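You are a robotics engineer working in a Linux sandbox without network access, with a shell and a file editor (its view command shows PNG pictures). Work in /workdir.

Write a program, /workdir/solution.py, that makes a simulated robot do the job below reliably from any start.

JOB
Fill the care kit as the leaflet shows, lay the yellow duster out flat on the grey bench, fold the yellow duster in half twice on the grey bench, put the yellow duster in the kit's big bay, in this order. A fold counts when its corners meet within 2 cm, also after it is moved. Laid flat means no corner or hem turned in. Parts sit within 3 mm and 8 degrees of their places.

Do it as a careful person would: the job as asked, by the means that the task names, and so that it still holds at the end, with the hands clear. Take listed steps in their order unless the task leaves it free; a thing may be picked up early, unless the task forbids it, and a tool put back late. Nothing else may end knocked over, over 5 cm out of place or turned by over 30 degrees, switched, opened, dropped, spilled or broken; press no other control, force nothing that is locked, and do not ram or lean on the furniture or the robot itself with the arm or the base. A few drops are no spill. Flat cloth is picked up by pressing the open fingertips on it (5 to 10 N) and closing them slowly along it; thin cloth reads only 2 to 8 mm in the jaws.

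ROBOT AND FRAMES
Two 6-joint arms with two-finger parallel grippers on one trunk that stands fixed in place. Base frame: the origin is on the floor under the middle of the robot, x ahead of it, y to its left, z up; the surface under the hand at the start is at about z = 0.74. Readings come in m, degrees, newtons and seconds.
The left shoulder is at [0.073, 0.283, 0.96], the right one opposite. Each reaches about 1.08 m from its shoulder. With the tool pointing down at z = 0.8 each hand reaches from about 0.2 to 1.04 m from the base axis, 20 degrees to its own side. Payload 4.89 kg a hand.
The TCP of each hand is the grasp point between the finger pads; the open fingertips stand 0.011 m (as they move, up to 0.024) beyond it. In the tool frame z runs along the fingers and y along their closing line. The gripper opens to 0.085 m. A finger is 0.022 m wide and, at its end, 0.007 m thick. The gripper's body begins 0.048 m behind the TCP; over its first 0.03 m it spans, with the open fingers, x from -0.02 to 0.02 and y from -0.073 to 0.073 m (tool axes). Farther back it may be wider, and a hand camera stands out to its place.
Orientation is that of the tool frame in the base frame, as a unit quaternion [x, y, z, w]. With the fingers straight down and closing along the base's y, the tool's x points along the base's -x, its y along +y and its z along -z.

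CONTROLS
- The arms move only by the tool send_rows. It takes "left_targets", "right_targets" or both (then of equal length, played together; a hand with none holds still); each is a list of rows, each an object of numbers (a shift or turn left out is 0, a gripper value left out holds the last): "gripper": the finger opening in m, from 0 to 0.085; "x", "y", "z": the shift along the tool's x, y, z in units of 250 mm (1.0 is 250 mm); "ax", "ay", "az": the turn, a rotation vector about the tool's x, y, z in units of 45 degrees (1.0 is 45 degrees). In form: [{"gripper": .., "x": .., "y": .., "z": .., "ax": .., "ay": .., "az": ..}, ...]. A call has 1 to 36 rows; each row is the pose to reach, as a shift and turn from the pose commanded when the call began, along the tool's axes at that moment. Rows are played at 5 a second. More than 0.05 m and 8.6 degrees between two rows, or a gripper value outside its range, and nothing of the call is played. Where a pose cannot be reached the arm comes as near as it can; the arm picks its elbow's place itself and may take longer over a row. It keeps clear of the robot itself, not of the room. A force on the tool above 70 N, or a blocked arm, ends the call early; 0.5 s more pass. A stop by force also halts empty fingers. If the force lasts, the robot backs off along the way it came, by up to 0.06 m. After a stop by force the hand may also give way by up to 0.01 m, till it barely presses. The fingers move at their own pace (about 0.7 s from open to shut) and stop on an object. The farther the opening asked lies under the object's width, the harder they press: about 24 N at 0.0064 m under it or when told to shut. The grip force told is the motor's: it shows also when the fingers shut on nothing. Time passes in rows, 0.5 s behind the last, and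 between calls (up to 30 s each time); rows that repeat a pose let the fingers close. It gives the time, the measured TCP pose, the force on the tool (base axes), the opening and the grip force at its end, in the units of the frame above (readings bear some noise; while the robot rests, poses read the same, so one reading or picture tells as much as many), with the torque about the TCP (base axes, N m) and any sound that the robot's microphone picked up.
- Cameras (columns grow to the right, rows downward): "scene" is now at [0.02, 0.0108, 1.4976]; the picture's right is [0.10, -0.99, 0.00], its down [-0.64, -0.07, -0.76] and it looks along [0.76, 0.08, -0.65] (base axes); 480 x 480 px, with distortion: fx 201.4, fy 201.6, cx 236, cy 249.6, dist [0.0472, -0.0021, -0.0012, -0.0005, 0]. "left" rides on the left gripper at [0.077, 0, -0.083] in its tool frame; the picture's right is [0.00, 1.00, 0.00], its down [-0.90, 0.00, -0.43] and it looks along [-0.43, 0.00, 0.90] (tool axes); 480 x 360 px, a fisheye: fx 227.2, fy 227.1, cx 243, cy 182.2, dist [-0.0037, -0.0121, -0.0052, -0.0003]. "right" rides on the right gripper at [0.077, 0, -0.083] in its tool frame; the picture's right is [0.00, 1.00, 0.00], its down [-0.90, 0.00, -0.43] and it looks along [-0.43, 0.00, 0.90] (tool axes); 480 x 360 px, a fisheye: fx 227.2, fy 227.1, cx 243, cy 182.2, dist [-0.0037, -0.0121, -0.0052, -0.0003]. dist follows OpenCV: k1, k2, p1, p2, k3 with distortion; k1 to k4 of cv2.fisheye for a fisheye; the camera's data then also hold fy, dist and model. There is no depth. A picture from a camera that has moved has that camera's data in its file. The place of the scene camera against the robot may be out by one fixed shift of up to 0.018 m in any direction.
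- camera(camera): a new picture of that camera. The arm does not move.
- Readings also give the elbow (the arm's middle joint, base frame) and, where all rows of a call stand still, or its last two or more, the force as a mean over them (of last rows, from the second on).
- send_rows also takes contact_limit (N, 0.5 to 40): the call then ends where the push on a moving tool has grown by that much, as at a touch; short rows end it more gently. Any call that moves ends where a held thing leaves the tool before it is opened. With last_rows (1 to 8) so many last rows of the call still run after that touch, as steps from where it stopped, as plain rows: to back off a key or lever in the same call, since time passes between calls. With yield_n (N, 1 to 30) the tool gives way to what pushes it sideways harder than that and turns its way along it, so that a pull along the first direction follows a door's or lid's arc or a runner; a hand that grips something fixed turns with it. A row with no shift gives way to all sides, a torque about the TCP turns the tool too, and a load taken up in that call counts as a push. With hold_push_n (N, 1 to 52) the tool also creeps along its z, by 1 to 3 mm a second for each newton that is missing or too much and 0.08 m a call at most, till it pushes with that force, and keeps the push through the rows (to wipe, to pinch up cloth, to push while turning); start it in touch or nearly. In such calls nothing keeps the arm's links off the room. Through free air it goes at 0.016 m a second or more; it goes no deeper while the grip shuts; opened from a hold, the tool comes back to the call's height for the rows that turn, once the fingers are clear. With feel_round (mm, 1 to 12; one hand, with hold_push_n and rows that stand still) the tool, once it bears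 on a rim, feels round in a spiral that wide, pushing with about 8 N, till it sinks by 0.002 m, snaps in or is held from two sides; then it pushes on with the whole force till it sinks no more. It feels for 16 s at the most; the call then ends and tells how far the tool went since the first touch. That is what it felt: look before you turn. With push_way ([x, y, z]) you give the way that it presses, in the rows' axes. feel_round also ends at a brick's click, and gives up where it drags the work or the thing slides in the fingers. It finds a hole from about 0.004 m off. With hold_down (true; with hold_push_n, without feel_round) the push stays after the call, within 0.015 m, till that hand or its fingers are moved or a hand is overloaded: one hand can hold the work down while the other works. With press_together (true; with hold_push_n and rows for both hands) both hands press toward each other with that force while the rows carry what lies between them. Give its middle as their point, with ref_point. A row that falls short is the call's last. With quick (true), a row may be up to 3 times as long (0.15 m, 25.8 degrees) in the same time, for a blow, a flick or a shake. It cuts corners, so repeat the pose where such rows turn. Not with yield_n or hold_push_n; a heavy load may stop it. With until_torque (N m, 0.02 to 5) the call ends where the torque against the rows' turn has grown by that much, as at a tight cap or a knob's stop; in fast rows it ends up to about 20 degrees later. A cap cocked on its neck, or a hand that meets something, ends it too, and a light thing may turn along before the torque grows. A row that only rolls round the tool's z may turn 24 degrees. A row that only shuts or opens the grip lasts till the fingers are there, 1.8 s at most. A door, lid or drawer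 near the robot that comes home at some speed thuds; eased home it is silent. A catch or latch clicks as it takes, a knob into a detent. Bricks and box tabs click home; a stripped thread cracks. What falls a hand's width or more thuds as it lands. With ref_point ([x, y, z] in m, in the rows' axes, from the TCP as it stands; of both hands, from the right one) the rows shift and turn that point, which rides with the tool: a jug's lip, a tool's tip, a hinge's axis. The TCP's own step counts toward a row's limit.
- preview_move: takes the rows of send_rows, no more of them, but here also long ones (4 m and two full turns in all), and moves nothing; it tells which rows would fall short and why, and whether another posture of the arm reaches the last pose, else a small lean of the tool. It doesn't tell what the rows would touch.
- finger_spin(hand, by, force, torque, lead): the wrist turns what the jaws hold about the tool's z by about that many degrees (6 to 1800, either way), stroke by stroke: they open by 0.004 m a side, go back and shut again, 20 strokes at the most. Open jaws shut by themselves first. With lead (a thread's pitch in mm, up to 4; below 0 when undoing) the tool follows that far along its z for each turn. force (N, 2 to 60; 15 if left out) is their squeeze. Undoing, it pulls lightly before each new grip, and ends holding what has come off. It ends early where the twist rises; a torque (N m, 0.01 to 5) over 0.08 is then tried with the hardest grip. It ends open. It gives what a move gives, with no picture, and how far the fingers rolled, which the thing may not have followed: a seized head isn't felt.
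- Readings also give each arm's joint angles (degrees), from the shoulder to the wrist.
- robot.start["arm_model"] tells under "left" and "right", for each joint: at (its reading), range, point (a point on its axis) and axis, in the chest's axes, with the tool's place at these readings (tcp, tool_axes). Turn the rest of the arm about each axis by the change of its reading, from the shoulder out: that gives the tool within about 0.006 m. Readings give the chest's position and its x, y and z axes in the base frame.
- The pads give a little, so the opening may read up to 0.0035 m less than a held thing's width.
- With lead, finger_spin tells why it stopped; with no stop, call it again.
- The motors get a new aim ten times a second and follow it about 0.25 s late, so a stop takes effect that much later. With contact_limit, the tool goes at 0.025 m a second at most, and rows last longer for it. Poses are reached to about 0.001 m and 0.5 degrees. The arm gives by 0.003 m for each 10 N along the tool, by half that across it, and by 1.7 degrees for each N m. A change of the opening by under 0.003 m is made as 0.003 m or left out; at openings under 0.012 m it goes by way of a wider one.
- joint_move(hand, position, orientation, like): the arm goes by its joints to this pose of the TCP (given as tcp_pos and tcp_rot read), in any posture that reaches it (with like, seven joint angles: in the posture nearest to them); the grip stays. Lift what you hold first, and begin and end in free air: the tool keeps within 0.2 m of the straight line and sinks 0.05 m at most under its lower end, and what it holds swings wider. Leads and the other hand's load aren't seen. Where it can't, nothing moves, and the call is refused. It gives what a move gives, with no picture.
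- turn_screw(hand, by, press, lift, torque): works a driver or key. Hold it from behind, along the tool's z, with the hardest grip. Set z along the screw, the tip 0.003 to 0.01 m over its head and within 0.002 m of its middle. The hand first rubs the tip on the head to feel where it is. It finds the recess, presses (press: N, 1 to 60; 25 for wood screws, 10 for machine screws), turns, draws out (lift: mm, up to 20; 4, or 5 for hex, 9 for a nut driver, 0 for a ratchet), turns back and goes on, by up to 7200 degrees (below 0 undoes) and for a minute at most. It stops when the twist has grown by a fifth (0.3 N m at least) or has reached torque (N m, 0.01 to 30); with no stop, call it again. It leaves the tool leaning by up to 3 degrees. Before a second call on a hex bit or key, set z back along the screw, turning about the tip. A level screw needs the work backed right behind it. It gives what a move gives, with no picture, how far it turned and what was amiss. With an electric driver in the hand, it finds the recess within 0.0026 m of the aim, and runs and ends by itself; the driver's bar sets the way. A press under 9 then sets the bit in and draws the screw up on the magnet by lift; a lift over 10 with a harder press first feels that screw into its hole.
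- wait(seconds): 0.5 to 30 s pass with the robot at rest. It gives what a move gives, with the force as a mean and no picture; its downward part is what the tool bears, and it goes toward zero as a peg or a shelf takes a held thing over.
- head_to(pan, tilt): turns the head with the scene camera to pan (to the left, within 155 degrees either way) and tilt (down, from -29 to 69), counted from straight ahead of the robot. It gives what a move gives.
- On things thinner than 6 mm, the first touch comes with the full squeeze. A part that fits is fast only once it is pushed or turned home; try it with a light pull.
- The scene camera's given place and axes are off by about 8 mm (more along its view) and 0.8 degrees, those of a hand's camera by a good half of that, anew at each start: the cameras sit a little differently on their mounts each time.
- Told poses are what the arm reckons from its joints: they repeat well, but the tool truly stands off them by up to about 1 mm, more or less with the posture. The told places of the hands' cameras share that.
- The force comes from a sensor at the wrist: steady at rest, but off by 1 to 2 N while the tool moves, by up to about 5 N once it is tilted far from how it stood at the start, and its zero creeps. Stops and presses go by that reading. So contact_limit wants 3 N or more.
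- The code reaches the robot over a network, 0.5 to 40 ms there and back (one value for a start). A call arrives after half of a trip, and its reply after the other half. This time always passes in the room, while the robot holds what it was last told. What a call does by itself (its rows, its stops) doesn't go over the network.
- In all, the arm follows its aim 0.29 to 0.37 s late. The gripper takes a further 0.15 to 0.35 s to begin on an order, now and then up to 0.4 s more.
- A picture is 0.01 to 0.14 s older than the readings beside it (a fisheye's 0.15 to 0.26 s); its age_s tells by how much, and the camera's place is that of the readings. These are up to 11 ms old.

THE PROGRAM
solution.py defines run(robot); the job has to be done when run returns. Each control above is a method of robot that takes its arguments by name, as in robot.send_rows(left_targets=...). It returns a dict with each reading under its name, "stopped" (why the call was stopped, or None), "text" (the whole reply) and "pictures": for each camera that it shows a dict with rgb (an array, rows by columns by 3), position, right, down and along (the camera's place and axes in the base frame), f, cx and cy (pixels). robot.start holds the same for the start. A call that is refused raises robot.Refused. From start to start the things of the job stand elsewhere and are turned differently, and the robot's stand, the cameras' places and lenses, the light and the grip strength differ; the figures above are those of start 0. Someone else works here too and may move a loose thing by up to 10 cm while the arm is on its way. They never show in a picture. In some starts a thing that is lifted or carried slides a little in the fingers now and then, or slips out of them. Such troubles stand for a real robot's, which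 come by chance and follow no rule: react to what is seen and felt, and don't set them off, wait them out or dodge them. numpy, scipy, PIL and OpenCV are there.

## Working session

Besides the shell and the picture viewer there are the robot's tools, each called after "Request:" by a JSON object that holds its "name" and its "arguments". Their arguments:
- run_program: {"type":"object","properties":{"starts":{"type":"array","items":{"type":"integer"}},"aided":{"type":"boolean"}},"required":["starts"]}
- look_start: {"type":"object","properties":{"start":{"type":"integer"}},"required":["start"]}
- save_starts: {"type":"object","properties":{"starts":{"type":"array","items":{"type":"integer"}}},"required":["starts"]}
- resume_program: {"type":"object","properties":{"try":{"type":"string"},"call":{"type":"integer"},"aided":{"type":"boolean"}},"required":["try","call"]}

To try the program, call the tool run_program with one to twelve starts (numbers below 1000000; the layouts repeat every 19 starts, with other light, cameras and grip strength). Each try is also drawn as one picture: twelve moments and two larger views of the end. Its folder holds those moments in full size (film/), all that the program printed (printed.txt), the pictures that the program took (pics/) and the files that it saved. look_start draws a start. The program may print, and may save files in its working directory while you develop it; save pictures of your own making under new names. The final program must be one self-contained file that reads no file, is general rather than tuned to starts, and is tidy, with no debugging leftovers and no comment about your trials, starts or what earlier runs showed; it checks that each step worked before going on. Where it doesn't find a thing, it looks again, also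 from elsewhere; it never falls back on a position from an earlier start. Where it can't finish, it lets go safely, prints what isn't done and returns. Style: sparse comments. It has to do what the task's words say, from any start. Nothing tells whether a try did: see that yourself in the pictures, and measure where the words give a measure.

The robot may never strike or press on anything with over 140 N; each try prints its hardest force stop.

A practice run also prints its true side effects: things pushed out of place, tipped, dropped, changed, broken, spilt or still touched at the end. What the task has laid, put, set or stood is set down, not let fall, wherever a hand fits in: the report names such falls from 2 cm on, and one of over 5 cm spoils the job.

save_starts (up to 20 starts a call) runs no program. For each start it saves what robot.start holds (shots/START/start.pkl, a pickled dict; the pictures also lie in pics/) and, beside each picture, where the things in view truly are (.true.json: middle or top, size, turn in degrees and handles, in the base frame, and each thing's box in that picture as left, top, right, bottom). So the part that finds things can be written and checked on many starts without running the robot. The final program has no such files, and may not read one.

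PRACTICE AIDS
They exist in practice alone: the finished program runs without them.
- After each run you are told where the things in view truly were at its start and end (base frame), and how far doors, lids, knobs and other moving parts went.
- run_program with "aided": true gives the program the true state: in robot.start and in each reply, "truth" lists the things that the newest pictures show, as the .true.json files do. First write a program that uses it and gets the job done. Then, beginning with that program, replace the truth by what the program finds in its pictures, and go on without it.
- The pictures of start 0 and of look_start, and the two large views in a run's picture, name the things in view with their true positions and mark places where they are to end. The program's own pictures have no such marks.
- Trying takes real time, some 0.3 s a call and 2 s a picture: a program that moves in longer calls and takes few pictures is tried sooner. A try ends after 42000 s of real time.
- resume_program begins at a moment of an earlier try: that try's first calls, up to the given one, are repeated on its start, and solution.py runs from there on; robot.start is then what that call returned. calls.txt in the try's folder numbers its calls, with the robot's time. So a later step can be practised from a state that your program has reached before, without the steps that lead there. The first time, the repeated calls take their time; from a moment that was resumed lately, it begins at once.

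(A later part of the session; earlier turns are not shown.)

View /workdir/dev/a.png

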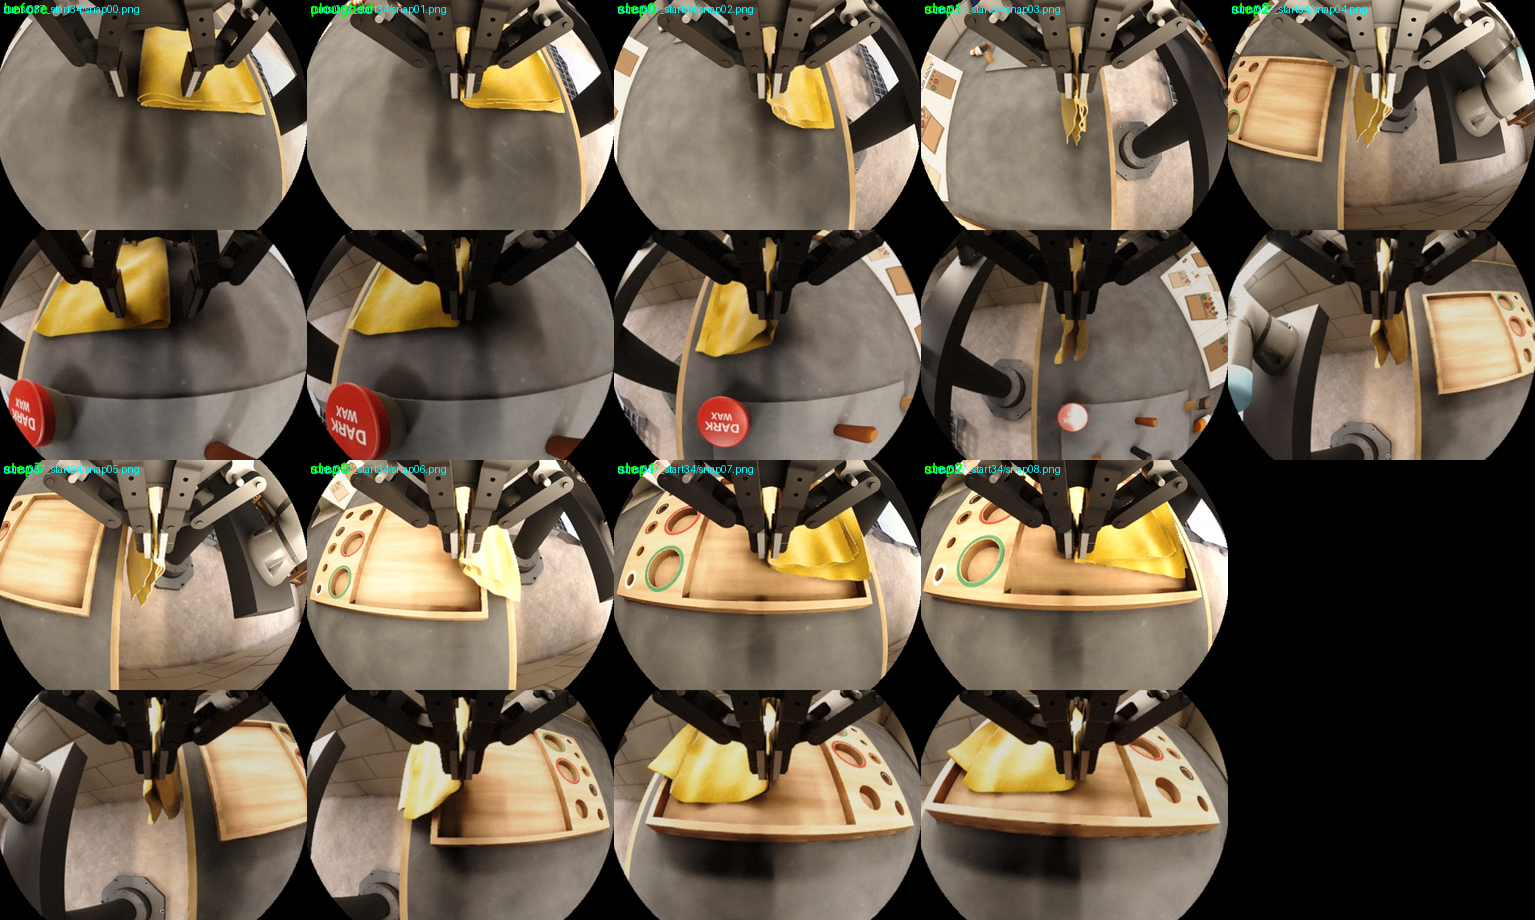

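```bash
cd /workdir; wc -l src/*.py; cat src/a_base.py
```

```text
  386 src/a_base.py
   79 src/b1_fit.py
  198 src/b2_parts.py
  123 src/b3_tray.py
  179 src/b4_scene.py
  387 src/b5_kit.py
  106 src/c1_outline.py
  329 src/c2_duster.py
 1787 total
"""Fills the care kit, then spreads the duster, folds it twice and lays it in the big bay."""
import functools
import itertools

import cv2
import numpy as np
from scipy.ndimage import gaussian_filter1d, minimum_filter1d
from scipy.spatial.transform import Rotation

BENCH = 0.74
UP = np.array([0.0, 0.0, 1.0])
OPEN = 0.085
CORNERS = np.array(list(itertools.product((-1, 1), repeat=3)))


class Trouble(Exception):
    """A step did not go as planned."""


class Lost(Exception):
    """A thing of the job cannot be found any more."""


# ---------------------------------------------------------------- geometry

def unit(v):
    v = np.asarray(v, float)
    return v / (np.linalg.norm(v, axis=-1, keepdims=True) + 1e-12)


def norm(v):
    return np.linalg.norm(v, axis=-1)


def at(xy, z):
    return np.array([xy[0], xy[1], z], float)


def heading(v):
    return float(np.degrees(np.arctan2(v[1], v[0])))


def toward(degrees):
    return np.array([np.cos(np.radians(degrees)), np.sin(np.radians(degrees)), 0.0])


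def wrap(degrees, period=360):
    return (degrees + period / 2) % period - period / 2


def turn(axis, degrees):
    return Rotation.from_rotvec(unit(axis) * np.radians(degrees)).as_matrix()


def aligning(a, b):
    """The least turn that takes direction a to b."""
    return turn(np.cross(a, b), heading([a @ b, norm(np.cross(a, b))]))


def rotvec(R):
    return Rotation.from_matrix(R).as_rotvec()


def down(yaw=0.0, pitch=0.0):
    """Tool pointing down; at yaw 0 it closes along y, and pitch tips the fingers away from the camera."""
    return turn(UP, yaw) @ turn([0, 1, 0], 180 - pitch)


def fingertip(opening):
    """How far the fingertips stand beyond the TCP."""
    return 0.0571 * np.sqrt(1 - ((opening / 2 - 0.0048) / 0.0571) ** 2) - 0.0322


@functools.lru_cache(64)
def hand_boxes(opening):
    """Boxes (middles, half sizes) that fill the gripper, in the tool frame."""
    half, tip = opening / 2, fingertip(opening)
    finger = [(0.011, half, half + 0.0075, tip - 0.038, tip),
              (0.011, half, half + 0.015, tip - 0.045, tip - 0.018),
              (0.02, half - 0.004, half + 0.031, tip - 0.075, tip - 0.04),
              (0.02, 0, 0.05 + 0.55 * half, -0.11, -0.062)]
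    boxes = [([-x, a, near], [x, b, far]) for x, *ys, near, far in finger for a, b in (ys, (-ys[1], -ys[0]))]
    boxes += [([-0.032, -0.04, -0.1], [0.032, 0.04, -0.07]), ([-0.045, -0.045, -0.3], [0.045, 0.045, -0.1]),
              ([0.03, -0.025, -0.125], [0.1, 0.025, -0.07]), ([-0.055, -0.03, -0.125], [-0.03, 0.03, -0.077])]
    low, high = np.array(boxes).transpose(1, 0, 2)
    return (low + high) / 2, (high - low) / 2


# ---------------------------------------------------------------- cameras

# From shade to glare: the logarithms of brightness, red over green and green over blue, against the bench's grey.
COLOURS = {
    "cream": [(0.25, 0.08, 0.2), (0.55, 0.04, 0.13), (0.8, -0.03, 0.03), (1.15, -0.06, -0.02)],
    "white": [(0.4, 0.05, 0.06), (0.7, -0.06, -0.06), (1.1, -0.1, -0.07)],
    "orange": [(-0.9, 0.66, 0.75), (-0.2, 0.5, 1.15), (0.15, 0.33, 1.02), (0.5, 0.12, 0.62), (0.7, 0.07, 0.5)],
    "brown": [(-1.3, 0.34, 0.28), (-0.6, 0.58, 0.44), (0.15, 0.34, 0.38)],
    "black": [(-1.7, 0.07, 0.03), (-0.8, 0.12, 0.05), (-0.35, 0.12, 0.05)],
    "tan": [(-0.7, 0.35, 0.33), (-0.1, 0.27, 0.4), (0.3, 0.18, 0.33), (0.6, 0.07, 0.21)],
    "steel": [(-0.5, 0.04, 0.08), (0.35, 0.04, 0.09)],
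    "bristle": [(-1.4, 0.1, 0.07), (-0.5, 0.17, 0.13), (0.15, 0.12, 0.13)],
    "green": [(-0.9, -0.6, 0.42), (-0.1, -0.86, 0.42), (0.3, -0.5, 0.23), (0.7, -0.2, 0.06)],
    "olive": [(-0.9, 0.06, 0.2), (0.05, 0.03, 0.19)],
    "red": [(-0.9, 1, 0.17), (-0.3, 1.25, 0.2), (0.15, 0.68, 0.11), (0.55, 0.27, 0)],
    "amber": [(-0.8, 0.66, 0.5), (-0.3, 0.6, 0.9), (0.1, 0.38, 0.85), (0.45, 0.17, 0.33)],
    "grey": [(-0.9, 0, 0), (0.3, 0, 0)],
}


def pick(image, uv):
    """The image's values at these pixels; 0 outside it."""
    flat = np.asarray(uv, np.float32).reshape(-1, 2)
    padded = np.resize(flat, (len(flat) // 1024 + 1, 1024, 2)) if len(flat) else np.zeros((1, 1, 2), np.float32)
    values = cv2.remap(image, padded, None, cv2.INTER_LINEAR).reshape(-1, *image.shape[2:])
    return values[:len(flat)].reshape(np.shape(uv)[:-1] + image.shape[2:])


class View:
    """A picture of a hand's fisheye camera; mount is a correction of the camera's place, in its own axes."""

    def __init__(self, picture, hand, mount):
        self.rgb = np.asarray(picture["rgb"])
        u, _, v = np.linalg.svd(np.array([picture["right"], picture["down"], picture["along"]], float).T)
        self.told = np.array(picture["position"], float), u @ v
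        self.focal = np.array([picture["f"], picture["fy"]])
        self.middle = np.array([picture["cx"], picture["cy"]])
        self.k = np.array(picture["dist"], float)
        self.hand = hand
        self.remount(mount)
        self.clear = self.unhidden()
        self.colour = self.balanced()
        self.tint = np.log(self.colour + 0.12) @ np.float32([[1 / 3, 1, 0], [1 / 3, -1, 1], [1 / 3, 0, -1]])
        self.matches = {}

    def unhidden(self):
        """1 where the picture shows the room, 0 on the gripper and at the rim."""
        p, R, opening = self.hand
        clear = np.zeros(self.rgb.shape[:2], np.uint8)
        cv2.circle(clear, tuple(self.middle.astype(int).tolist()), int(self.focal[0]), 1, -1)
        for middle, size in list(zip(*hand_boxes(opening)))[:-3]:
            box = p + (middle + CORNERS * (size + 0.002)) @ R.T
            cv2.fillConvexPoly(clear, cv2.convexHull(self.project(box).astype(np.int32)), 0)
        clear[[0, -1]] = clear[:, [0, -1]] = 0
        return cv2.erode(clear, np.ones((3, 3))).astype(np.float32)

    def balanced(self):
        """The picture in units of the bench's grey."""
        rgb = self.rgb.astype(np.float32)
        pixels = cv2.blur(rgb, (5, 5))[self.clear > 0][::7]
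        pixels = pixels[(pixels.max(1) > 35) & (pixels.max(1) < 190)] + 1
        grey = np.ones(3)
        for tolerance in (0.25, 0.15, 0.1):
            tint = pixels / grey
            spread = np.ptp(tint, axis=1) / tint.max(1)
            grey = np.median(pixels[spread <= max(tolerance, np.percentile(spread, 5))], 0)
        return (rgb / grey).astype(np.float32)

    def match(self, name):
        """Near 1 where the picture has this colour."""
        if name not in self.matches:
            scale = np.float32([0.16, 0.05, 0.06]) + np.float32([0, 0.1, 0.12]) * np.abs(COLOURS[name]).max(0)
            keys, tint = np.float32(COLOURS[name] / scale), np.float32(self.tint / scale)
            far = np.inf
            for a, b in zip(keys, keys[1:]):
                share = np.clip((tint - a) @ (b - a) / ((b - a) @ (b - a)), 0, 1)
                far = np.minimum(far, ((tint - a - share[..., None] * (b - a)) ** 2).sum(-1))
            self.matches[name] = np.exp(-0.5 * far)
        return self.matches[name]

    def yellow(self):
        """From 0 to 1 as a pixel goes from the bench's, the wood's or a part's colour to the duster's."""
        _, red, yellow = np.moveaxis(cv2.GaussianBlur(self.tint, (0, 0), 0.7), -1, 0)
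        return np.clip((yellow - 2 * red - 0.12) / 0.2, 0, 1) * (red > -0.25)

    def remount(self, mount):
        p, R = self.told
        self.p = p + R @ mount[:3]
        self.R = R @ Rotation.from_rotvec(mount[3:]).as_matrix()

    def project(self, points):
        q = (np.asarray(points, float) - self.p) @ self.R
        r = norm(q[..., :2]) + 1e-12
        angle = np.minimum(np.arctan2(r, q[..., 2]), 1.5)
        bent = angle * np.polyval([*self.k[::-1], 1], angle ** 2)
        return q[..., :2] * (bent / r)[..., None] * self.focal + self.middle

    def sample(self, image, points):
        return pick(image, self.project(points))


class Grid:
    """A level raster: rows run along x, columns along y."""

    def __init__(self, low, high, cell):
        self.low, self.cell = np.array(low[:2], float), cell
        self.shape = tuple(np.ceil((np.array(high[:2]) - self.low) / cell).astype(int))
        self.xy = self.low + cell * np.stack(np.indices(self.shape), -1)

    def points(self, z):
        return np.dstack([self.xy, np.full(self.shape, z)])

    def place(self, index):
        return self.low + self.cell * np.asarray(index, float)

    def mosaic(self, views, images, z=BENCH):
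        """The images laid on this level, each where its camera is the nearest; and how well a cell is seen."""
        points = self.points(z)
        weights = np.array([(view.sample(view.clear, points) > 0.99) * (0.4 / norm(points - view.p)) ** 8
                            for view in views])
        total = sum(w * view.sample(image, points) for w, view, image in zip(weights, views, images))
        return total / (weights.sum(0) + 1e-9), weights.sum(0)

    def peaks(self, score, count, apart):
        score, found = score.copy(), []
        while len(found) < count and score.max() > 0:
            found.append(self.place(np.unravel_index(np.argmax(score), score.shape)))
            score[norm(self.xy - found[-1]) < apart] = 0
        return found


# ---------------------------------------------------------------- arms

class Arm:
    def __init__(self, side, start):
        self.side = side
        model = start["arm_model"][side]
        joints = np.array(model["point"])
        normal = np.array(model["axis"][1])
        planar = joints - np.outer(joints @ normal, normal)
        self.base = joints[0] + np.array(start["chest position"])
        self.links = norm(planar[3] - planar[1]), norm(planar[4] - planar[3])
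        self.span = sum(self.links)
        along = np.array(model["axis"][6])
        self.wrist = abs((joints[6] - joints[5]) @ model["axis"][5])
        self.offset = (np.array(model["tcp"]) - joints[0]) @ normal
        self.length = abs((np.array(model["tcp"]) - joints[5]) @ along)
        self.sign = np.sign(self.base[1])
        self.parked = at([0.42, 0.38 if self.sign > 0 else -0.68], 1.02), down()
        self.mount = np.zeros(6)
        self.grip = OPEN
        self.read(start)
        self.p, self.R = self.tcp, self.axes

    def read(self, reply):
        self.tcp = np.array(reply[self.side + "_tcp_pos"], float)
        self.axes = Rotation.from_quat(reply[self.side + "_tcp_rot"]).as_matrix()
        self.force = np.array(reply.get(self.side + "_mean force", reply[self.side + "_contact_force"]), float)
        self.width = float(reply[self.side + "_gripper_width"])

    def wrist_joints(self, p, R):
        """Where the wrist's last and first joint are for this pose, and the normal of the arm's plane."""
        last = p - R[:, 2] * self.length
        d = last - self.base
        normal = toward(heading(d) + 90 - np.degrees(np.arcsin(np.clip(self.offset / norm(d[:2]), -1, 1))))
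        return last, last - self.wrist * unit(np.cross(R[:, 2], normal)) - self.offset * normal, normal

    def reaches(self, p, R, spare=0.015):
        _, first, normal = self.wrist_joints(p, R)
        return (0.22 < norm(first - self.base) < self.span - spare and abs(R[:, 2] @ normal) < 0.92
                and abs(self.roll(p, R)) < 168)

    def roll(self, p, R):
        normal = self.wrist_joints(p, R)[2]
        return heading([normal @ R[:, 1], -normal @ R[:, 0]])

    def yaw(self):
        return heading((aligning(self.R[:, 2], -UP) @ self.R)[:, 1]) - 90

    def between(self, start, goal):
        """The turn that it takes, and the poses on the way; the wrist rolls the way that its range allows."""
        (p, R), (q, S) = start[:2], goal[:2]
        axis = np.cross(R[:, 2], S[:, 2])
        tilt = heading([R[:, 2] @ S[:, 2], norm(axis)])
        spin = heading((S[:, 0] @ turn(axis, tilt) @ R)[:2])
        spin += 360 * round((self.roll(p, R) - self.roll(q, S) - spin) / 360)
        return np.hypot(tilt, spin), lambda s: (p + s * (q - p), turn(axis, s * tilt) @ R @ turn(UP, s * spin))

    def leaning(self, p, R, spare=0.02):
        """R, tipped away from the shoulder as far as it takes to reach p."""
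        axis = np.cross(p - self.base, UP)
        for degrees in range(0, 65, 2):
            if norm(self.wrist_joints(p, turn(axis, degrees) @ R)[1] - self.base) < self.span - spare:
                break
        return turn(axis, degrees) @ R

    def balls(self, p, R):
        """Balls (middle, radius) that fill the arm at this pose."""
        last, first, normal = self.wrist_joints(p, R)
        side = np.sign(self.offset) * normal
        upper, fore = self.links
        d = min(norm(first - self.base), self.span)
        ahead = (upper ** 2 - fore ** 2 + d ** 2) / (2 * d)
        way = unit(first - self.base)
        elbow = self.base + ahead * way + np.sqrt(max(upper ** 2 - ahead ** 2, 0)) * unit(UP - way * way[2])
        knee = first + self.offset * normal
        x, y, z = R.T
        limbs = [(self.base + 0.138 * side, elbow + 0.138 * side, 0.065), (elbow, elbow + 0.16 * side, 0.065),
                 (elbow, first, 0.045), (first - 0.02 * side, knee, 0.042),
                 (knee + 0.02 * unit(knee - last), last, 0.042), (last - 0.02 * z, p - 0.1 * z, 0.042),
                 (p - 0.06 * z - 0.055 * y, p - 0.06 * z + 0.055 * y, 0.02), (p - 0.083 * z + 0.075 * x, p - 0.1 * z, 0.025),
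                 (p - 0.06 * z, p + 0.01 * z, 0.018)]
        return (np.concatenate([np.linspace(a, b, 9) for a, b, _ in limbs]),
                np.repeat([radius for *_, radius in limbs], 9))

    def row(self, p, R, grip):
        shift = self.R.T @ (p - self.p) / 0.25
        spin = np.degrees(rotvec(self.R.T @ R)) / 45
        return dict(zip(("x", "y", "z", "ax", "ay", "az", "gripper"), map(float, [*shift, *spin, grip])))


class Rig:
    """Both arms and the cameras, in base coordinates."""

    def __init__(self, robot):
        self.robot = robot
        self.left, self.right = Arm("left", robot.start), Arm("right", robot.start)
        self.arms = self.left, self.right

    def other(self, arm):
        return self.right if arm is self.left else self.left

    def gap(self, poses):
        """The room between the arms at these poses; an arm left out stays where it is."""
        (a, ra), (b, rb) = (arm.balls(*poses.get(arm, (arm.p, arm.R))[:2]) for arm in self.arms)
        return (norm(a[:, None] - b) - ra[:, None] - rb).min()

    def allows(self, arm, p, R, spare=0.008):
        """Whether the arm can take this pose while the other one is parked."""
        other = self.other(arm)
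        return arm.reaches(p, R, spare) and self.gap({arm: (p, R), other: other.parked}) > 0.08

    def play(self, rows, **options):
        """Plays rows of (place, axes, opening) for each arm; tells why they were stopped, if they were."""
        count = len(next(iter(rows.values())))
        for first in range(0, count, 36):
            part = {arm: r[first:first + 36] for arm, r in rows.items()}
            targets = {arm.side + "_targets": [arm.row(*row) for row in r] for arm, r in part.items()}
            reply = self.robot.send_rows(**targets, **options)
            stopped = reply["stopped"]
            for arm in self.arms:
                arm.read(reply)
            for arm, r in part.items():
                arm.p, arm.R, arm.grip = r[-1]
                astray = norm(arm.tcp - arm.p) > 0.012 or norm(rotvec(arm.R.T @ arm.axes)) > 0.08
                rested = len(r) > 2 and norm(r[-1][0] - r[-3][0]) < 1e-6 and norm(arm.force) < 4
                if stopped or astray or rested or "hold_push_n" in options:
                    arm.p, arm.R = arm.tcp, arm.axes
                if astray and not options:
                    stopped = stopped or "the %s hand fell short" % arm.side
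            if stopped:
                return stopped
        return None

    def move(self, routes, speed=0.2, rest=0, **options):
        """Leads each arm through its waypoints (place, axes, opening); what is left out stays as it is."""
        last = {arm: (arm.p, arm.R, arm.grip) for arm in routes}
        rows = {arm: [] for arm in routes}
        for k in range(max(map(len, routes.values()))):
            goal = {}
            for arm, route in routes.items():
                given = (*route[k], None, None)[:3] if k < len(route) else (None,) * 3
                goal[arm] = tuple(old if new is None else new for old, new in zip(last[arm], given))
            ways = {arm: arm.between(last[arm], goal[arm]) for arm in routes}
            steps = max(max(5 * norm(goal[arm][0] - last[arm][0]) / speed, ways[arm][0] / 8) for arm in routes)
            steps = max(1, int(np.ceil(steps - 1e-6)))
            for arm in routes:
                rows[arm] += [(*ways[arm][1](s), goal[arm][2]) for s in np.arange(1, steps + 1) / steps]
            last = goal
        stopped = self.play({arm: r + r[-1:] * rest for arm, r in rows.items()}, **options)
        if stopped and not options:
            raise Trouble(stopped)
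        return stopped

    def go(self, arm, p=None, R=None, grip=None, **options):
        return self.move({arm: [(p, R, grip)]}, **options)

    def settle(self, *arms):
        """Rests, then takes the measured poses as the commanded ones."""
        reply = self.robot.wait(seconds=0.5)
        for arm in self.arms:
            arm.read(reply)
        for arm in arms:
            arm.p, arm.R = arm.tcp, arm.axes

    def look(self, arm):
        reply = self.robot.camera(camera=arm.side)
        return View(reply["pictures"][arm.side], (arm.tcp, arm.axes, arm.width), arm.mount)
```

```bash
cd /workdir; cat src/c2_duster.py
```

```text
# ---------------------------------------------------------------- spreading, folding and stowing the duster

def pose(arm, tip, yaw, lean=0):
    """The hand's pose with its shut fingertips at this place, its wrist ahead by lean, as far as its reach allows."""
    R = arm.leaning(tip + TIP * UP, turn([0, 1, 0], lean) @ down(yaw), 0.022)
    return tip - TIP * R[:, 2], R


class Duster:
    def __init__(self, scene):
        self.scene, self.rig = scene, scene.rig
        self.arms = self.rig.arms
        self.front, self.y = scene.front, scene.tray.p[1] - 0.305
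        self.last, self.missed = np.zeros(3), []
        scene.duster = np.zeros((0, 3))
        scene.update()

    def pack(self):
        for _ in range(4):
            try:
                return self.stow(self.fold_again(self.fold(self.spread())))
            except Trouble as trouble:
                print("duster:", trouble)
                self.let_go()
        raise Trouble("the duster is not folded and in its bay")

    def lookout(self):
        return {arm: (*pose(arm, at([self.front + 0.17, self.y + arm.sign * 0.145], 1.02), -90 * arm.sign), OPEN)
                for arm in self.arms}

    def outline(self, views, right, left, z):
        scene = self.scene
        grid = Grid([self.front - 0.02, self.y - right], [self.front + 0.55, self.y + left], 0.001)
        parts = (scene.tray.outside(grid.xy) < 0.003) & (scene.tray.local(grid.xy)[..., 0] > BAY[1, 0] + 0.008)
        return Outline(views, grid, (grid.xy[..., 0] > self.front + 0.001) & ~parts & ~scene.leaflet.screens(grid.xy), z)

    def look(self, z=BENCH + 0.002):
        def raised(arm, height, aside):
            p = at(arm.p + [0, aside * arm.sign, 0], max(arm.p[2], height))
            return p, arm.leaning(p, arm.R, 0.012)

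        self.rig.move({arm: [raised(arm, 0.88, 0.01), raised(arm, 0.97, 0.05), goal]
                       for arm, goal in self.lookout().items()}, rest=3)
        return self.outline([self.rig.look(arm) for arm in self.arms], 0.38, 0.44, z)

    def seek(self):
        """Looks for it all over the bench."""
        views = []
        for y in 0.35, 0, -0.35, -0.6:
            place = at([self.front + 0.17, self.y + y], 0)
            views += self.scene.views(self.scene.nearest(place), [(place, yaw, 0.3) for yaw in (-70, 70)])
        try:
            return self.outline(views, 0.7, 0.62, BENCH + 0.008)
        except Trouble:
            raise Lost("the duster is nowhere to be seen") from None

    def standing(self, arm, place, yaw, opening, tilt=np.eye(3)):
        """The pose with open fingertips just above this place; for reach it leans only about the closing line."""
        for pitch in sorted(range(-30, 31, 3), key=abs):
            R = tilt @ down(yaw, pitch)
            p = at(place, self.scene.level(place) + 0.009 + 0.011 * abs(R[2, 0])) - fingertip(opening) * R[:, 2]
            if arm.reaches(p - 0.03 * R[:, 2], R, 0.008):
                break
        return p, R

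    def abreast(self, middle, z, apart, way, yaws, lean=0):
        """Both hands' poses about this middle; way is the heading from the right one to the left one."""
        return {arm: pose(arm, at(middle, z) + arm.sign * apart / 2 * toward(way), way + yaws[arm], lean)
                for arm in self.arms}

    def approach(self, spots, opening):
        """The way from where the hands are down to these poses."""
        def above(arm, height, aside):
            p = spots[arm][0] + [0, aside * arm.sign, height]
            return p, arm.leaning(p, spots[arm][1], 0.012), opening

        return [{arm: (arm.p, arm.R) for arm in spots}, {arm: above(arm, 0.16, 0.07) for arm in spots},
                {arm: above(arm, 0.1, 0) for arm in spots}, spots]

    def clearance(self, spots, route, opening=PINCH):
        """The least room on the way to these poses and along the route; below 0 if the hands cannot go there."""
        if any(self.scene.headroom(p, R, opening) < 0.002 or p[0] < self.front + 0.02 or
               any(norm(p - miss) < 0.015 for miss in self.missed) for p, R in spots.values()):
            return -1
        least, route = 0.03, self.approach(spots, opening) + route
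        for k, (start, goal) in enumerate(zip(route, route[1:])):
            ways = {arm: arm.between(start[arm], goal[arm]) for arm in goal}
            angle = max(angle for angle, _ in ways.values())
            count = max(angle / 20, *(norm(goal[arm][0] - start[arm][0]) / 0.04 for arm in goal))
            for s in np.linspace(0, 1, 2 + int(count))[1:]:
                poses = {arm: way(s) for arm, (_, way) in ways.items()}
                if k > 2 and angle > 150 or not all(arm.reaches(*poses[arm], 0.003) for arm in poses):
                    return -1
                least = min(least, self.rig.gap(poses) - 0.018,
                            *(self.scene.room(arm, *poses[arm], opening)[0] - 0.002 for arm in poses))
                if least < 0:
                    return least
        return least

    def follow(self, route, speed=0.15, rest=0):
        self.rig.move({arm: [step[arm] for step in route] for arm in route[0]}, speed, rest)

    def gather(self, spots, opening, shifts=None):
        """Presses the open fingertips on the cloth and shuts them; shifts keeps one of them from sliding."""
        route = self.approach(spots, opening)
        self.follow(route[1:-1], 0.2, 1)
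        self.rig.move({arm: [spot] for arm, spot in spots.items()}, 0.06, 1)
        grips = [opening] * 9 + list(np.arange(opening, 0.012, -0.004 if shifts else -0.01))[1:] + [0, 0, 0]
        self.rig.play({arm: [(arm.p + (shifts[arm] * (opening - before) / 2 if shifts else 0), arm.R, grip)
                             for grip, before in zip(grips, [opening] + grips)] for arm in spots},
                      hold_push_n=8 if shifts else 7)
        self.rig.move({arm: [(arm.p + 0.012 * UP, None, 0)] for arm in spots}, 0.05, 1)
        empty = [spots[arm][0] for arm in spots if arm.width < 0.0012]
        self.missed = self.missed + empty if empty else []
        if empty:
            raise Trouble("the fingers did not get hold of it")

    def release(self, sweep=None):
        arms = [arm for arm in self.arms if arm.grip == 0]
        self.rig.move({arm: [(None, None, 0.04)] for arm in arms}, rest=1)
        if sweep:
            self.follow(sweep, 0.05)
        self.rise(arms)

    def rise(self, arms, height=0.04):
        self.rig.move({arm: [(arm.p + height * UP, arm.leaning(arm.p + height * UP, arm.R, 0.008))] for arm in arms}, 0.1)

    def let_go(self):
        """Frees the hands; if it still hangs from one, that one lays it on the bench."""
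        self.rig.settle(*self.arms)
        holders = [arm for arm in self.arms if arm.grip == 0 and arm.width > 0.001 and arm.p[2] > BENCH + 0.07]
        holder = max(holders, key=lambda arm: arm.width, default=None)
        for arm in self.arms:
            if arm.grip == 0 and arm is not holder:
                self.rig.go(arm, grip=PINCH, rest=1)
        if holder:
            other = self.rig.other(holder)
            p = at(other.p + [0, 0.1 * other.sign, 0], max(other.p[2], 0.95))
            self.rig.go(other, p, other.leaning(p, other.R, 0.012))
            self.scene.park(other)
            self.trail(holder, self.trail_route(holder, holder.p, holder.yaw()))

    def is_flat(self, outline):
        strays, blunt = outline.flaw()
        return outline.whole and min(outline.sides()) > SIDE - 0.015 and strays < 0.009 and blunt < 0.008

    def spread(self):
        """Lifts it and drags it out over the bench, until it lies flat."""
        best = stalled = 0
        for _ in range(16):
            try:
                outline = self.look()
            except Trouble as trouble:
                print("duster:", trouble)
                outline, stalled = self.seek(), 2
            if self.is_flat(outline):
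                return outline
            stalled = stalled + 1 if stalled > 1 or outline.area < min(best + 0.04, 0.6) else 0
            best = max(best, outline.area)
            try:
                plan = stalled < 2 and self.choose_drag(outline)
                self.last = np.zeros(3)
                if plan:
                    self.drag_out(*plan)
                else:
                    best = stalled = 0
                    self.unfurl(outline)
            except Trouble as trouble:
                print("duster:", trouble)
                self.let_go()
        raise Trouble("it does not come to lie flat")

    def trail_route(self, arm, place, yaw):
        """Straight up, and then down aslant across the bench."""
        near, far = (at([self.front + x, self.y + arm.sign * y], z) for x, y, z in ((0.05, -0.15, 1.16), (0.27, 0.1, 0.765)))
        return [{arm: pose(arm, tip, yaw)} for tip in (
            at(place, max(place[2], 0.86)), at(place, 1.16) + 0.3 * at(near - place, 0), near,
            0.2 * near + 0.8 * far - 0.03 * UP, far, at(far, BENCH + 0.008))]

    def trail(self, arm, route):
        self.follow(route[:3], 0.15, 4)
        self.follow(route[3:], 0.12, 1)
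        self.release()

    def unfurl(self, outline):
        """Hangs it from one hand, and lays it out again."""
        for arm in sorted(self.arms, key=lambda arm: -arm.sign * (outline.middle[1] - self.y / 2)):
            self.scene.park(self.rig.other(arm))
            self.scene.travel(arm, *self.lookout()[arm])
            for (place, way), side in itertools.product(outline.singles(), (90, -90)):
                spots = {arm: self.standing(arm, place, heading(way) + side, PINCH)}
                route = self.trail_route(arm, place, heading(way) + side)
                if self.clearance(spots, route) > 0:
                    self.gather(spots, PINCH)
                    return self.trail(arm, route)
        self.missed = []
        raise Trouble("no hand finds a place to take it by")

    def drag_route(self, apart, yaws, away):
        y = self.y - max(apart / 2 - 0.138, 0)
        steps = ([(0.06, 1.11), (-0.025, 1.11), (-0.025, 0.855), (0.1, 0.8), (0.25, 0.772), (0.24, 0.745)] if away else
                 [(0.3, 1.075), (0.355, 1.015), (0.135, 0.795), (0.107, 0.772), (0.117, 0.745)])
        return [self.abreast([self.front + x, y], z, apart, 90, yaws) for x, z in steps]

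    def choose_drag(self, outline):
        for places, inward, hem in outline.pairs(self.last)[:12]:
            plans = []
            for (p, q), *turns in itertools.product((places, places[::-1]), (-180, 0), (0, -180)):
                way, apart, yaws = heading(p - q), norm(p - q), dict(zip(self.arms, turns))
                away = not hem or inward @ toward(way - 90) < 0
                spots = {arm: self.standing(arm, place, way + yaws[arm], PINCH) for arm, place in zip(self.arms, (p, q))}
                lifted = [self.abreast((p + q) / 2, z, apart, way, yaws) for z in (0.82, 0.92)]
                if abs(wrap(way - 90)) < 125:
                    room = self.clearance(spots, lifted + self.drag_route(apart, yaws, away))
                    plans.append((min(room, 0.01) + 0.004 * away * (room > 0) - 1e-5 * abs(wrap(way - 90)), room,
                                  spots, lifted, apart, yaws, away))
            best = max(plans, key=lambda plan: plan[0])
            if best[1] > 0:
                return best[2:]
        return None

    def drag_out(self, spots, lifted, apart, yaws, away):
        self.gather(spots, PINCH)
        self.follow([*lifted, self.drag_route(apart, yaws, away)[0]], rest=3)
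        self.rig.move({arm: [(arm.p + [0, arm.sign * (0.44 - apart) / 2, 0],)] for arm in self.arms}, contact_limit=3)
        self.rig.settle(*self.arms)
        apart = max(norm(self.arms[0].p - self.arms[1].p) - 0.018, apart - 0.003)
        self.rig.move({arm: [(None, None, 0)] for arm in self.arms})
        if min(arm.width for arm in self.arms) < 0.001:
            raise Trouble("it slipped out of the fingers")
        route = self.drag_route(apart, yaws, away)
        self.follow(route[:-1], 0.13, 1)
        self.follow(route[-1:], 0.05)
        self.last = toward(0 if away else 180)
        self.smooth(self.last)

    def smooth(self, way):
        """Opens the fingertips pressed on the pleats that they made, and strokes the corners outward."""
        steps = [(0, 0, 0)] * 6 + [(grip / 2, 0, grip) for grip in np.arange(0.012, 0.045, 0.004)]
        steps += [(0.022 + 0.045 * s, 0.009 * s, PINCH) for s in np.linspace(0, 1.1, 12).clip(0, 1)]
        self.rig.play({arm: [(arm.p + ahead * way + [0, aside * arm.sign, 0], arm.R, grip) for ahead, aside, grip in steps]
                       for arm in self.arms}, hold_push_n=4)
        self.rise(self.arms)

    def fold(self, outline):
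        """Lifts it by the middles of two hems, so that it hangs in half, and lays it down sideways."""
        a, b, c, d = outline.quad
        along = unit(c + d - a - b)
        near, far = (a + b) / 2 + 0.014 * along, (c + d) / 2 - 0.014 * along
        apart, plans = norm(far - near), []
        for y in sorted(self.y + np.linspace(-0.09, 0.09, 7), key=abs):
            side = 1 if y > self.y - 0.02 else -1
            for (p, q), *turns in itertools.product(((near, far), (far, near)), (0, 180), (0, 180)):
                way, yaws = heading(p - q), dict(zip(self.arms, turns))
                spots = {arm: self.standing(arm, place, way + yaws[arm], PINCH) for arm, place in zip(self.arms, (p, q))}
                route = [self.abreast((p + q) / 2, z, apart, way, yaws) for z in (0.8, 0.925)]
                route += [self.abreast([self.front + 0.175, y + side * s], z, apart, 180 * (abs(way) > 90), yaws)
                          for s, z in ((-0.19, 0.925), (-0.19, 0.886), (-0.07, 0.859), (0.055, 0.76), (0.07, 0.755),
                                       (0.07, 0.751), (0.1, 0.751))]
                plans.append((self.clearance(spots, route), spots, route))
            room, spots, route = max(plans, key=lambda plan: plan[0])
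            if room > 0.008:
                break
        if room < 0:
            raise Trouble("the hands have no room for the first fold")
        self.gather(spots, PINCH)
        self.follow(route[:4], 0.12, 3)
        self.follow(route[4:-1], 0.1)
        self.release(route[-1:])
        outline = self.look(BENCH + 0.004)
        self.check(outline, SIDE)
        return outline

    def check(self, outline, length):
        sides = outline.sides()
        if not outline.whole or abs(sides[::2] - SIDE / 2).max() > 0.012 or abs(sides[1::2] - length).max() > 0.015:
            raise Trouble("its corners do not meet")

    def plough(self, outline, bite, tilt):
        """Poses to shove up all layers of its far edge, with the outer fingertips on the bare bench."""
        a, b, c, d = outline.quad
        inward, across = unit(a + b - c - d), unit(d - c)
        opening = bite + 0.011
        places = d - 0.016 * across, c + 0.016 * across
        return {arm: self.standing(arm, place + inward * (bite - opening / 2), heading(inward) + 90 * arm.sign, opening,
                              turn(np.cross(inward, UP), tilt)) for arm, place in zip(self.arms, places)}, opening, inward

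    def fold_again(self, outline):
        """Takes the far end over to the near one."""
        a, b, c, d = outline.quad
        spots, opening, inward = self.plough(outline, 0.045, 3.5)
        length, yaws = norm(a + b - c - d) / 2, dict(zip(self.arms, (-180, 0)))
        steps = ((0.08, 0.795), (0.16, 0.855), (length - 0.085, 0.79), (length - 0.058, 0.754), (length - 0.053, 0.749),
                 (length + 0.035, 0.749))
        route = [self.abreast((c + d) / 2 + s * inward, z, norm(d - c) - 0.032, heading(inward) - 90, yaws) for s, z in steps]
        if self.clearance(spots, route, opening) < 0:
            raise Trouble("the hands have no room for the second fold")
        self.gather(spots, opening, dict.fromkeys(spots, inward))
        self.follow(route[:-2], 0.1, 1)
        self.release(route[-2:])
        outline = self.look(BENCH + 0.007)
        self.check(outline, SIDE / 2)
        return outline

    def stow(self, outline):
        """Takes it by its last fold, and draws it into the bay over the near rim."""
        tray = self.scene.tray
        a, b, c, d = outline.quad
        spots, opening, inward = self.plough(outline, 0.04, 5)
        apart, yaws = norm(d - c) - 0.032, dict(zip(self.arms, (-180, 0)))
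        lifted = [self.abreast((c + d) / 2 + s * inward, z, apart, heading(inward) - 90, yaws)
                  for s, z in ((0.06, 0.815), (0.1, 0.925))]
        steps = (-0.07, 0.925), (-0.07, 0.845), (0.03, 0.825), (0.11, 0.775), (0.135, 0.758)
        routes = [lifted + [self.abreast(tray.place((BAY[0, 0] + s, 0), 0), z, apart, heading(tray.R[:, 1]), yaws,
                                         lean * (s < 0)) for s, z in steps] for lean in (0, 8, 16, 24)]
        rooms = [min(self.clearance(spots, route, opening), 0.008) for route in routes]
        if max(rooms) < 0:
            raise Trouble("the hands have no room to stow it")
        route = routes[np.argmax(rooms)]
        self.gather(spots, opening, dict.fromkeys(spots, inward))
        self.follow(route[:4], 0.12, 2)
        self.follow(route[4:], 0.08, 1)
        self.release()
        self.follow([route[2]])
        self.scene.park(self.rig.right)
        views = self.scene.views(self.rig.left, [(tray.place((-0.02, 0), 0), 0, 0.25)])
        return self.outline(views, 0, 0.5, FLOOR + 0.007)
```

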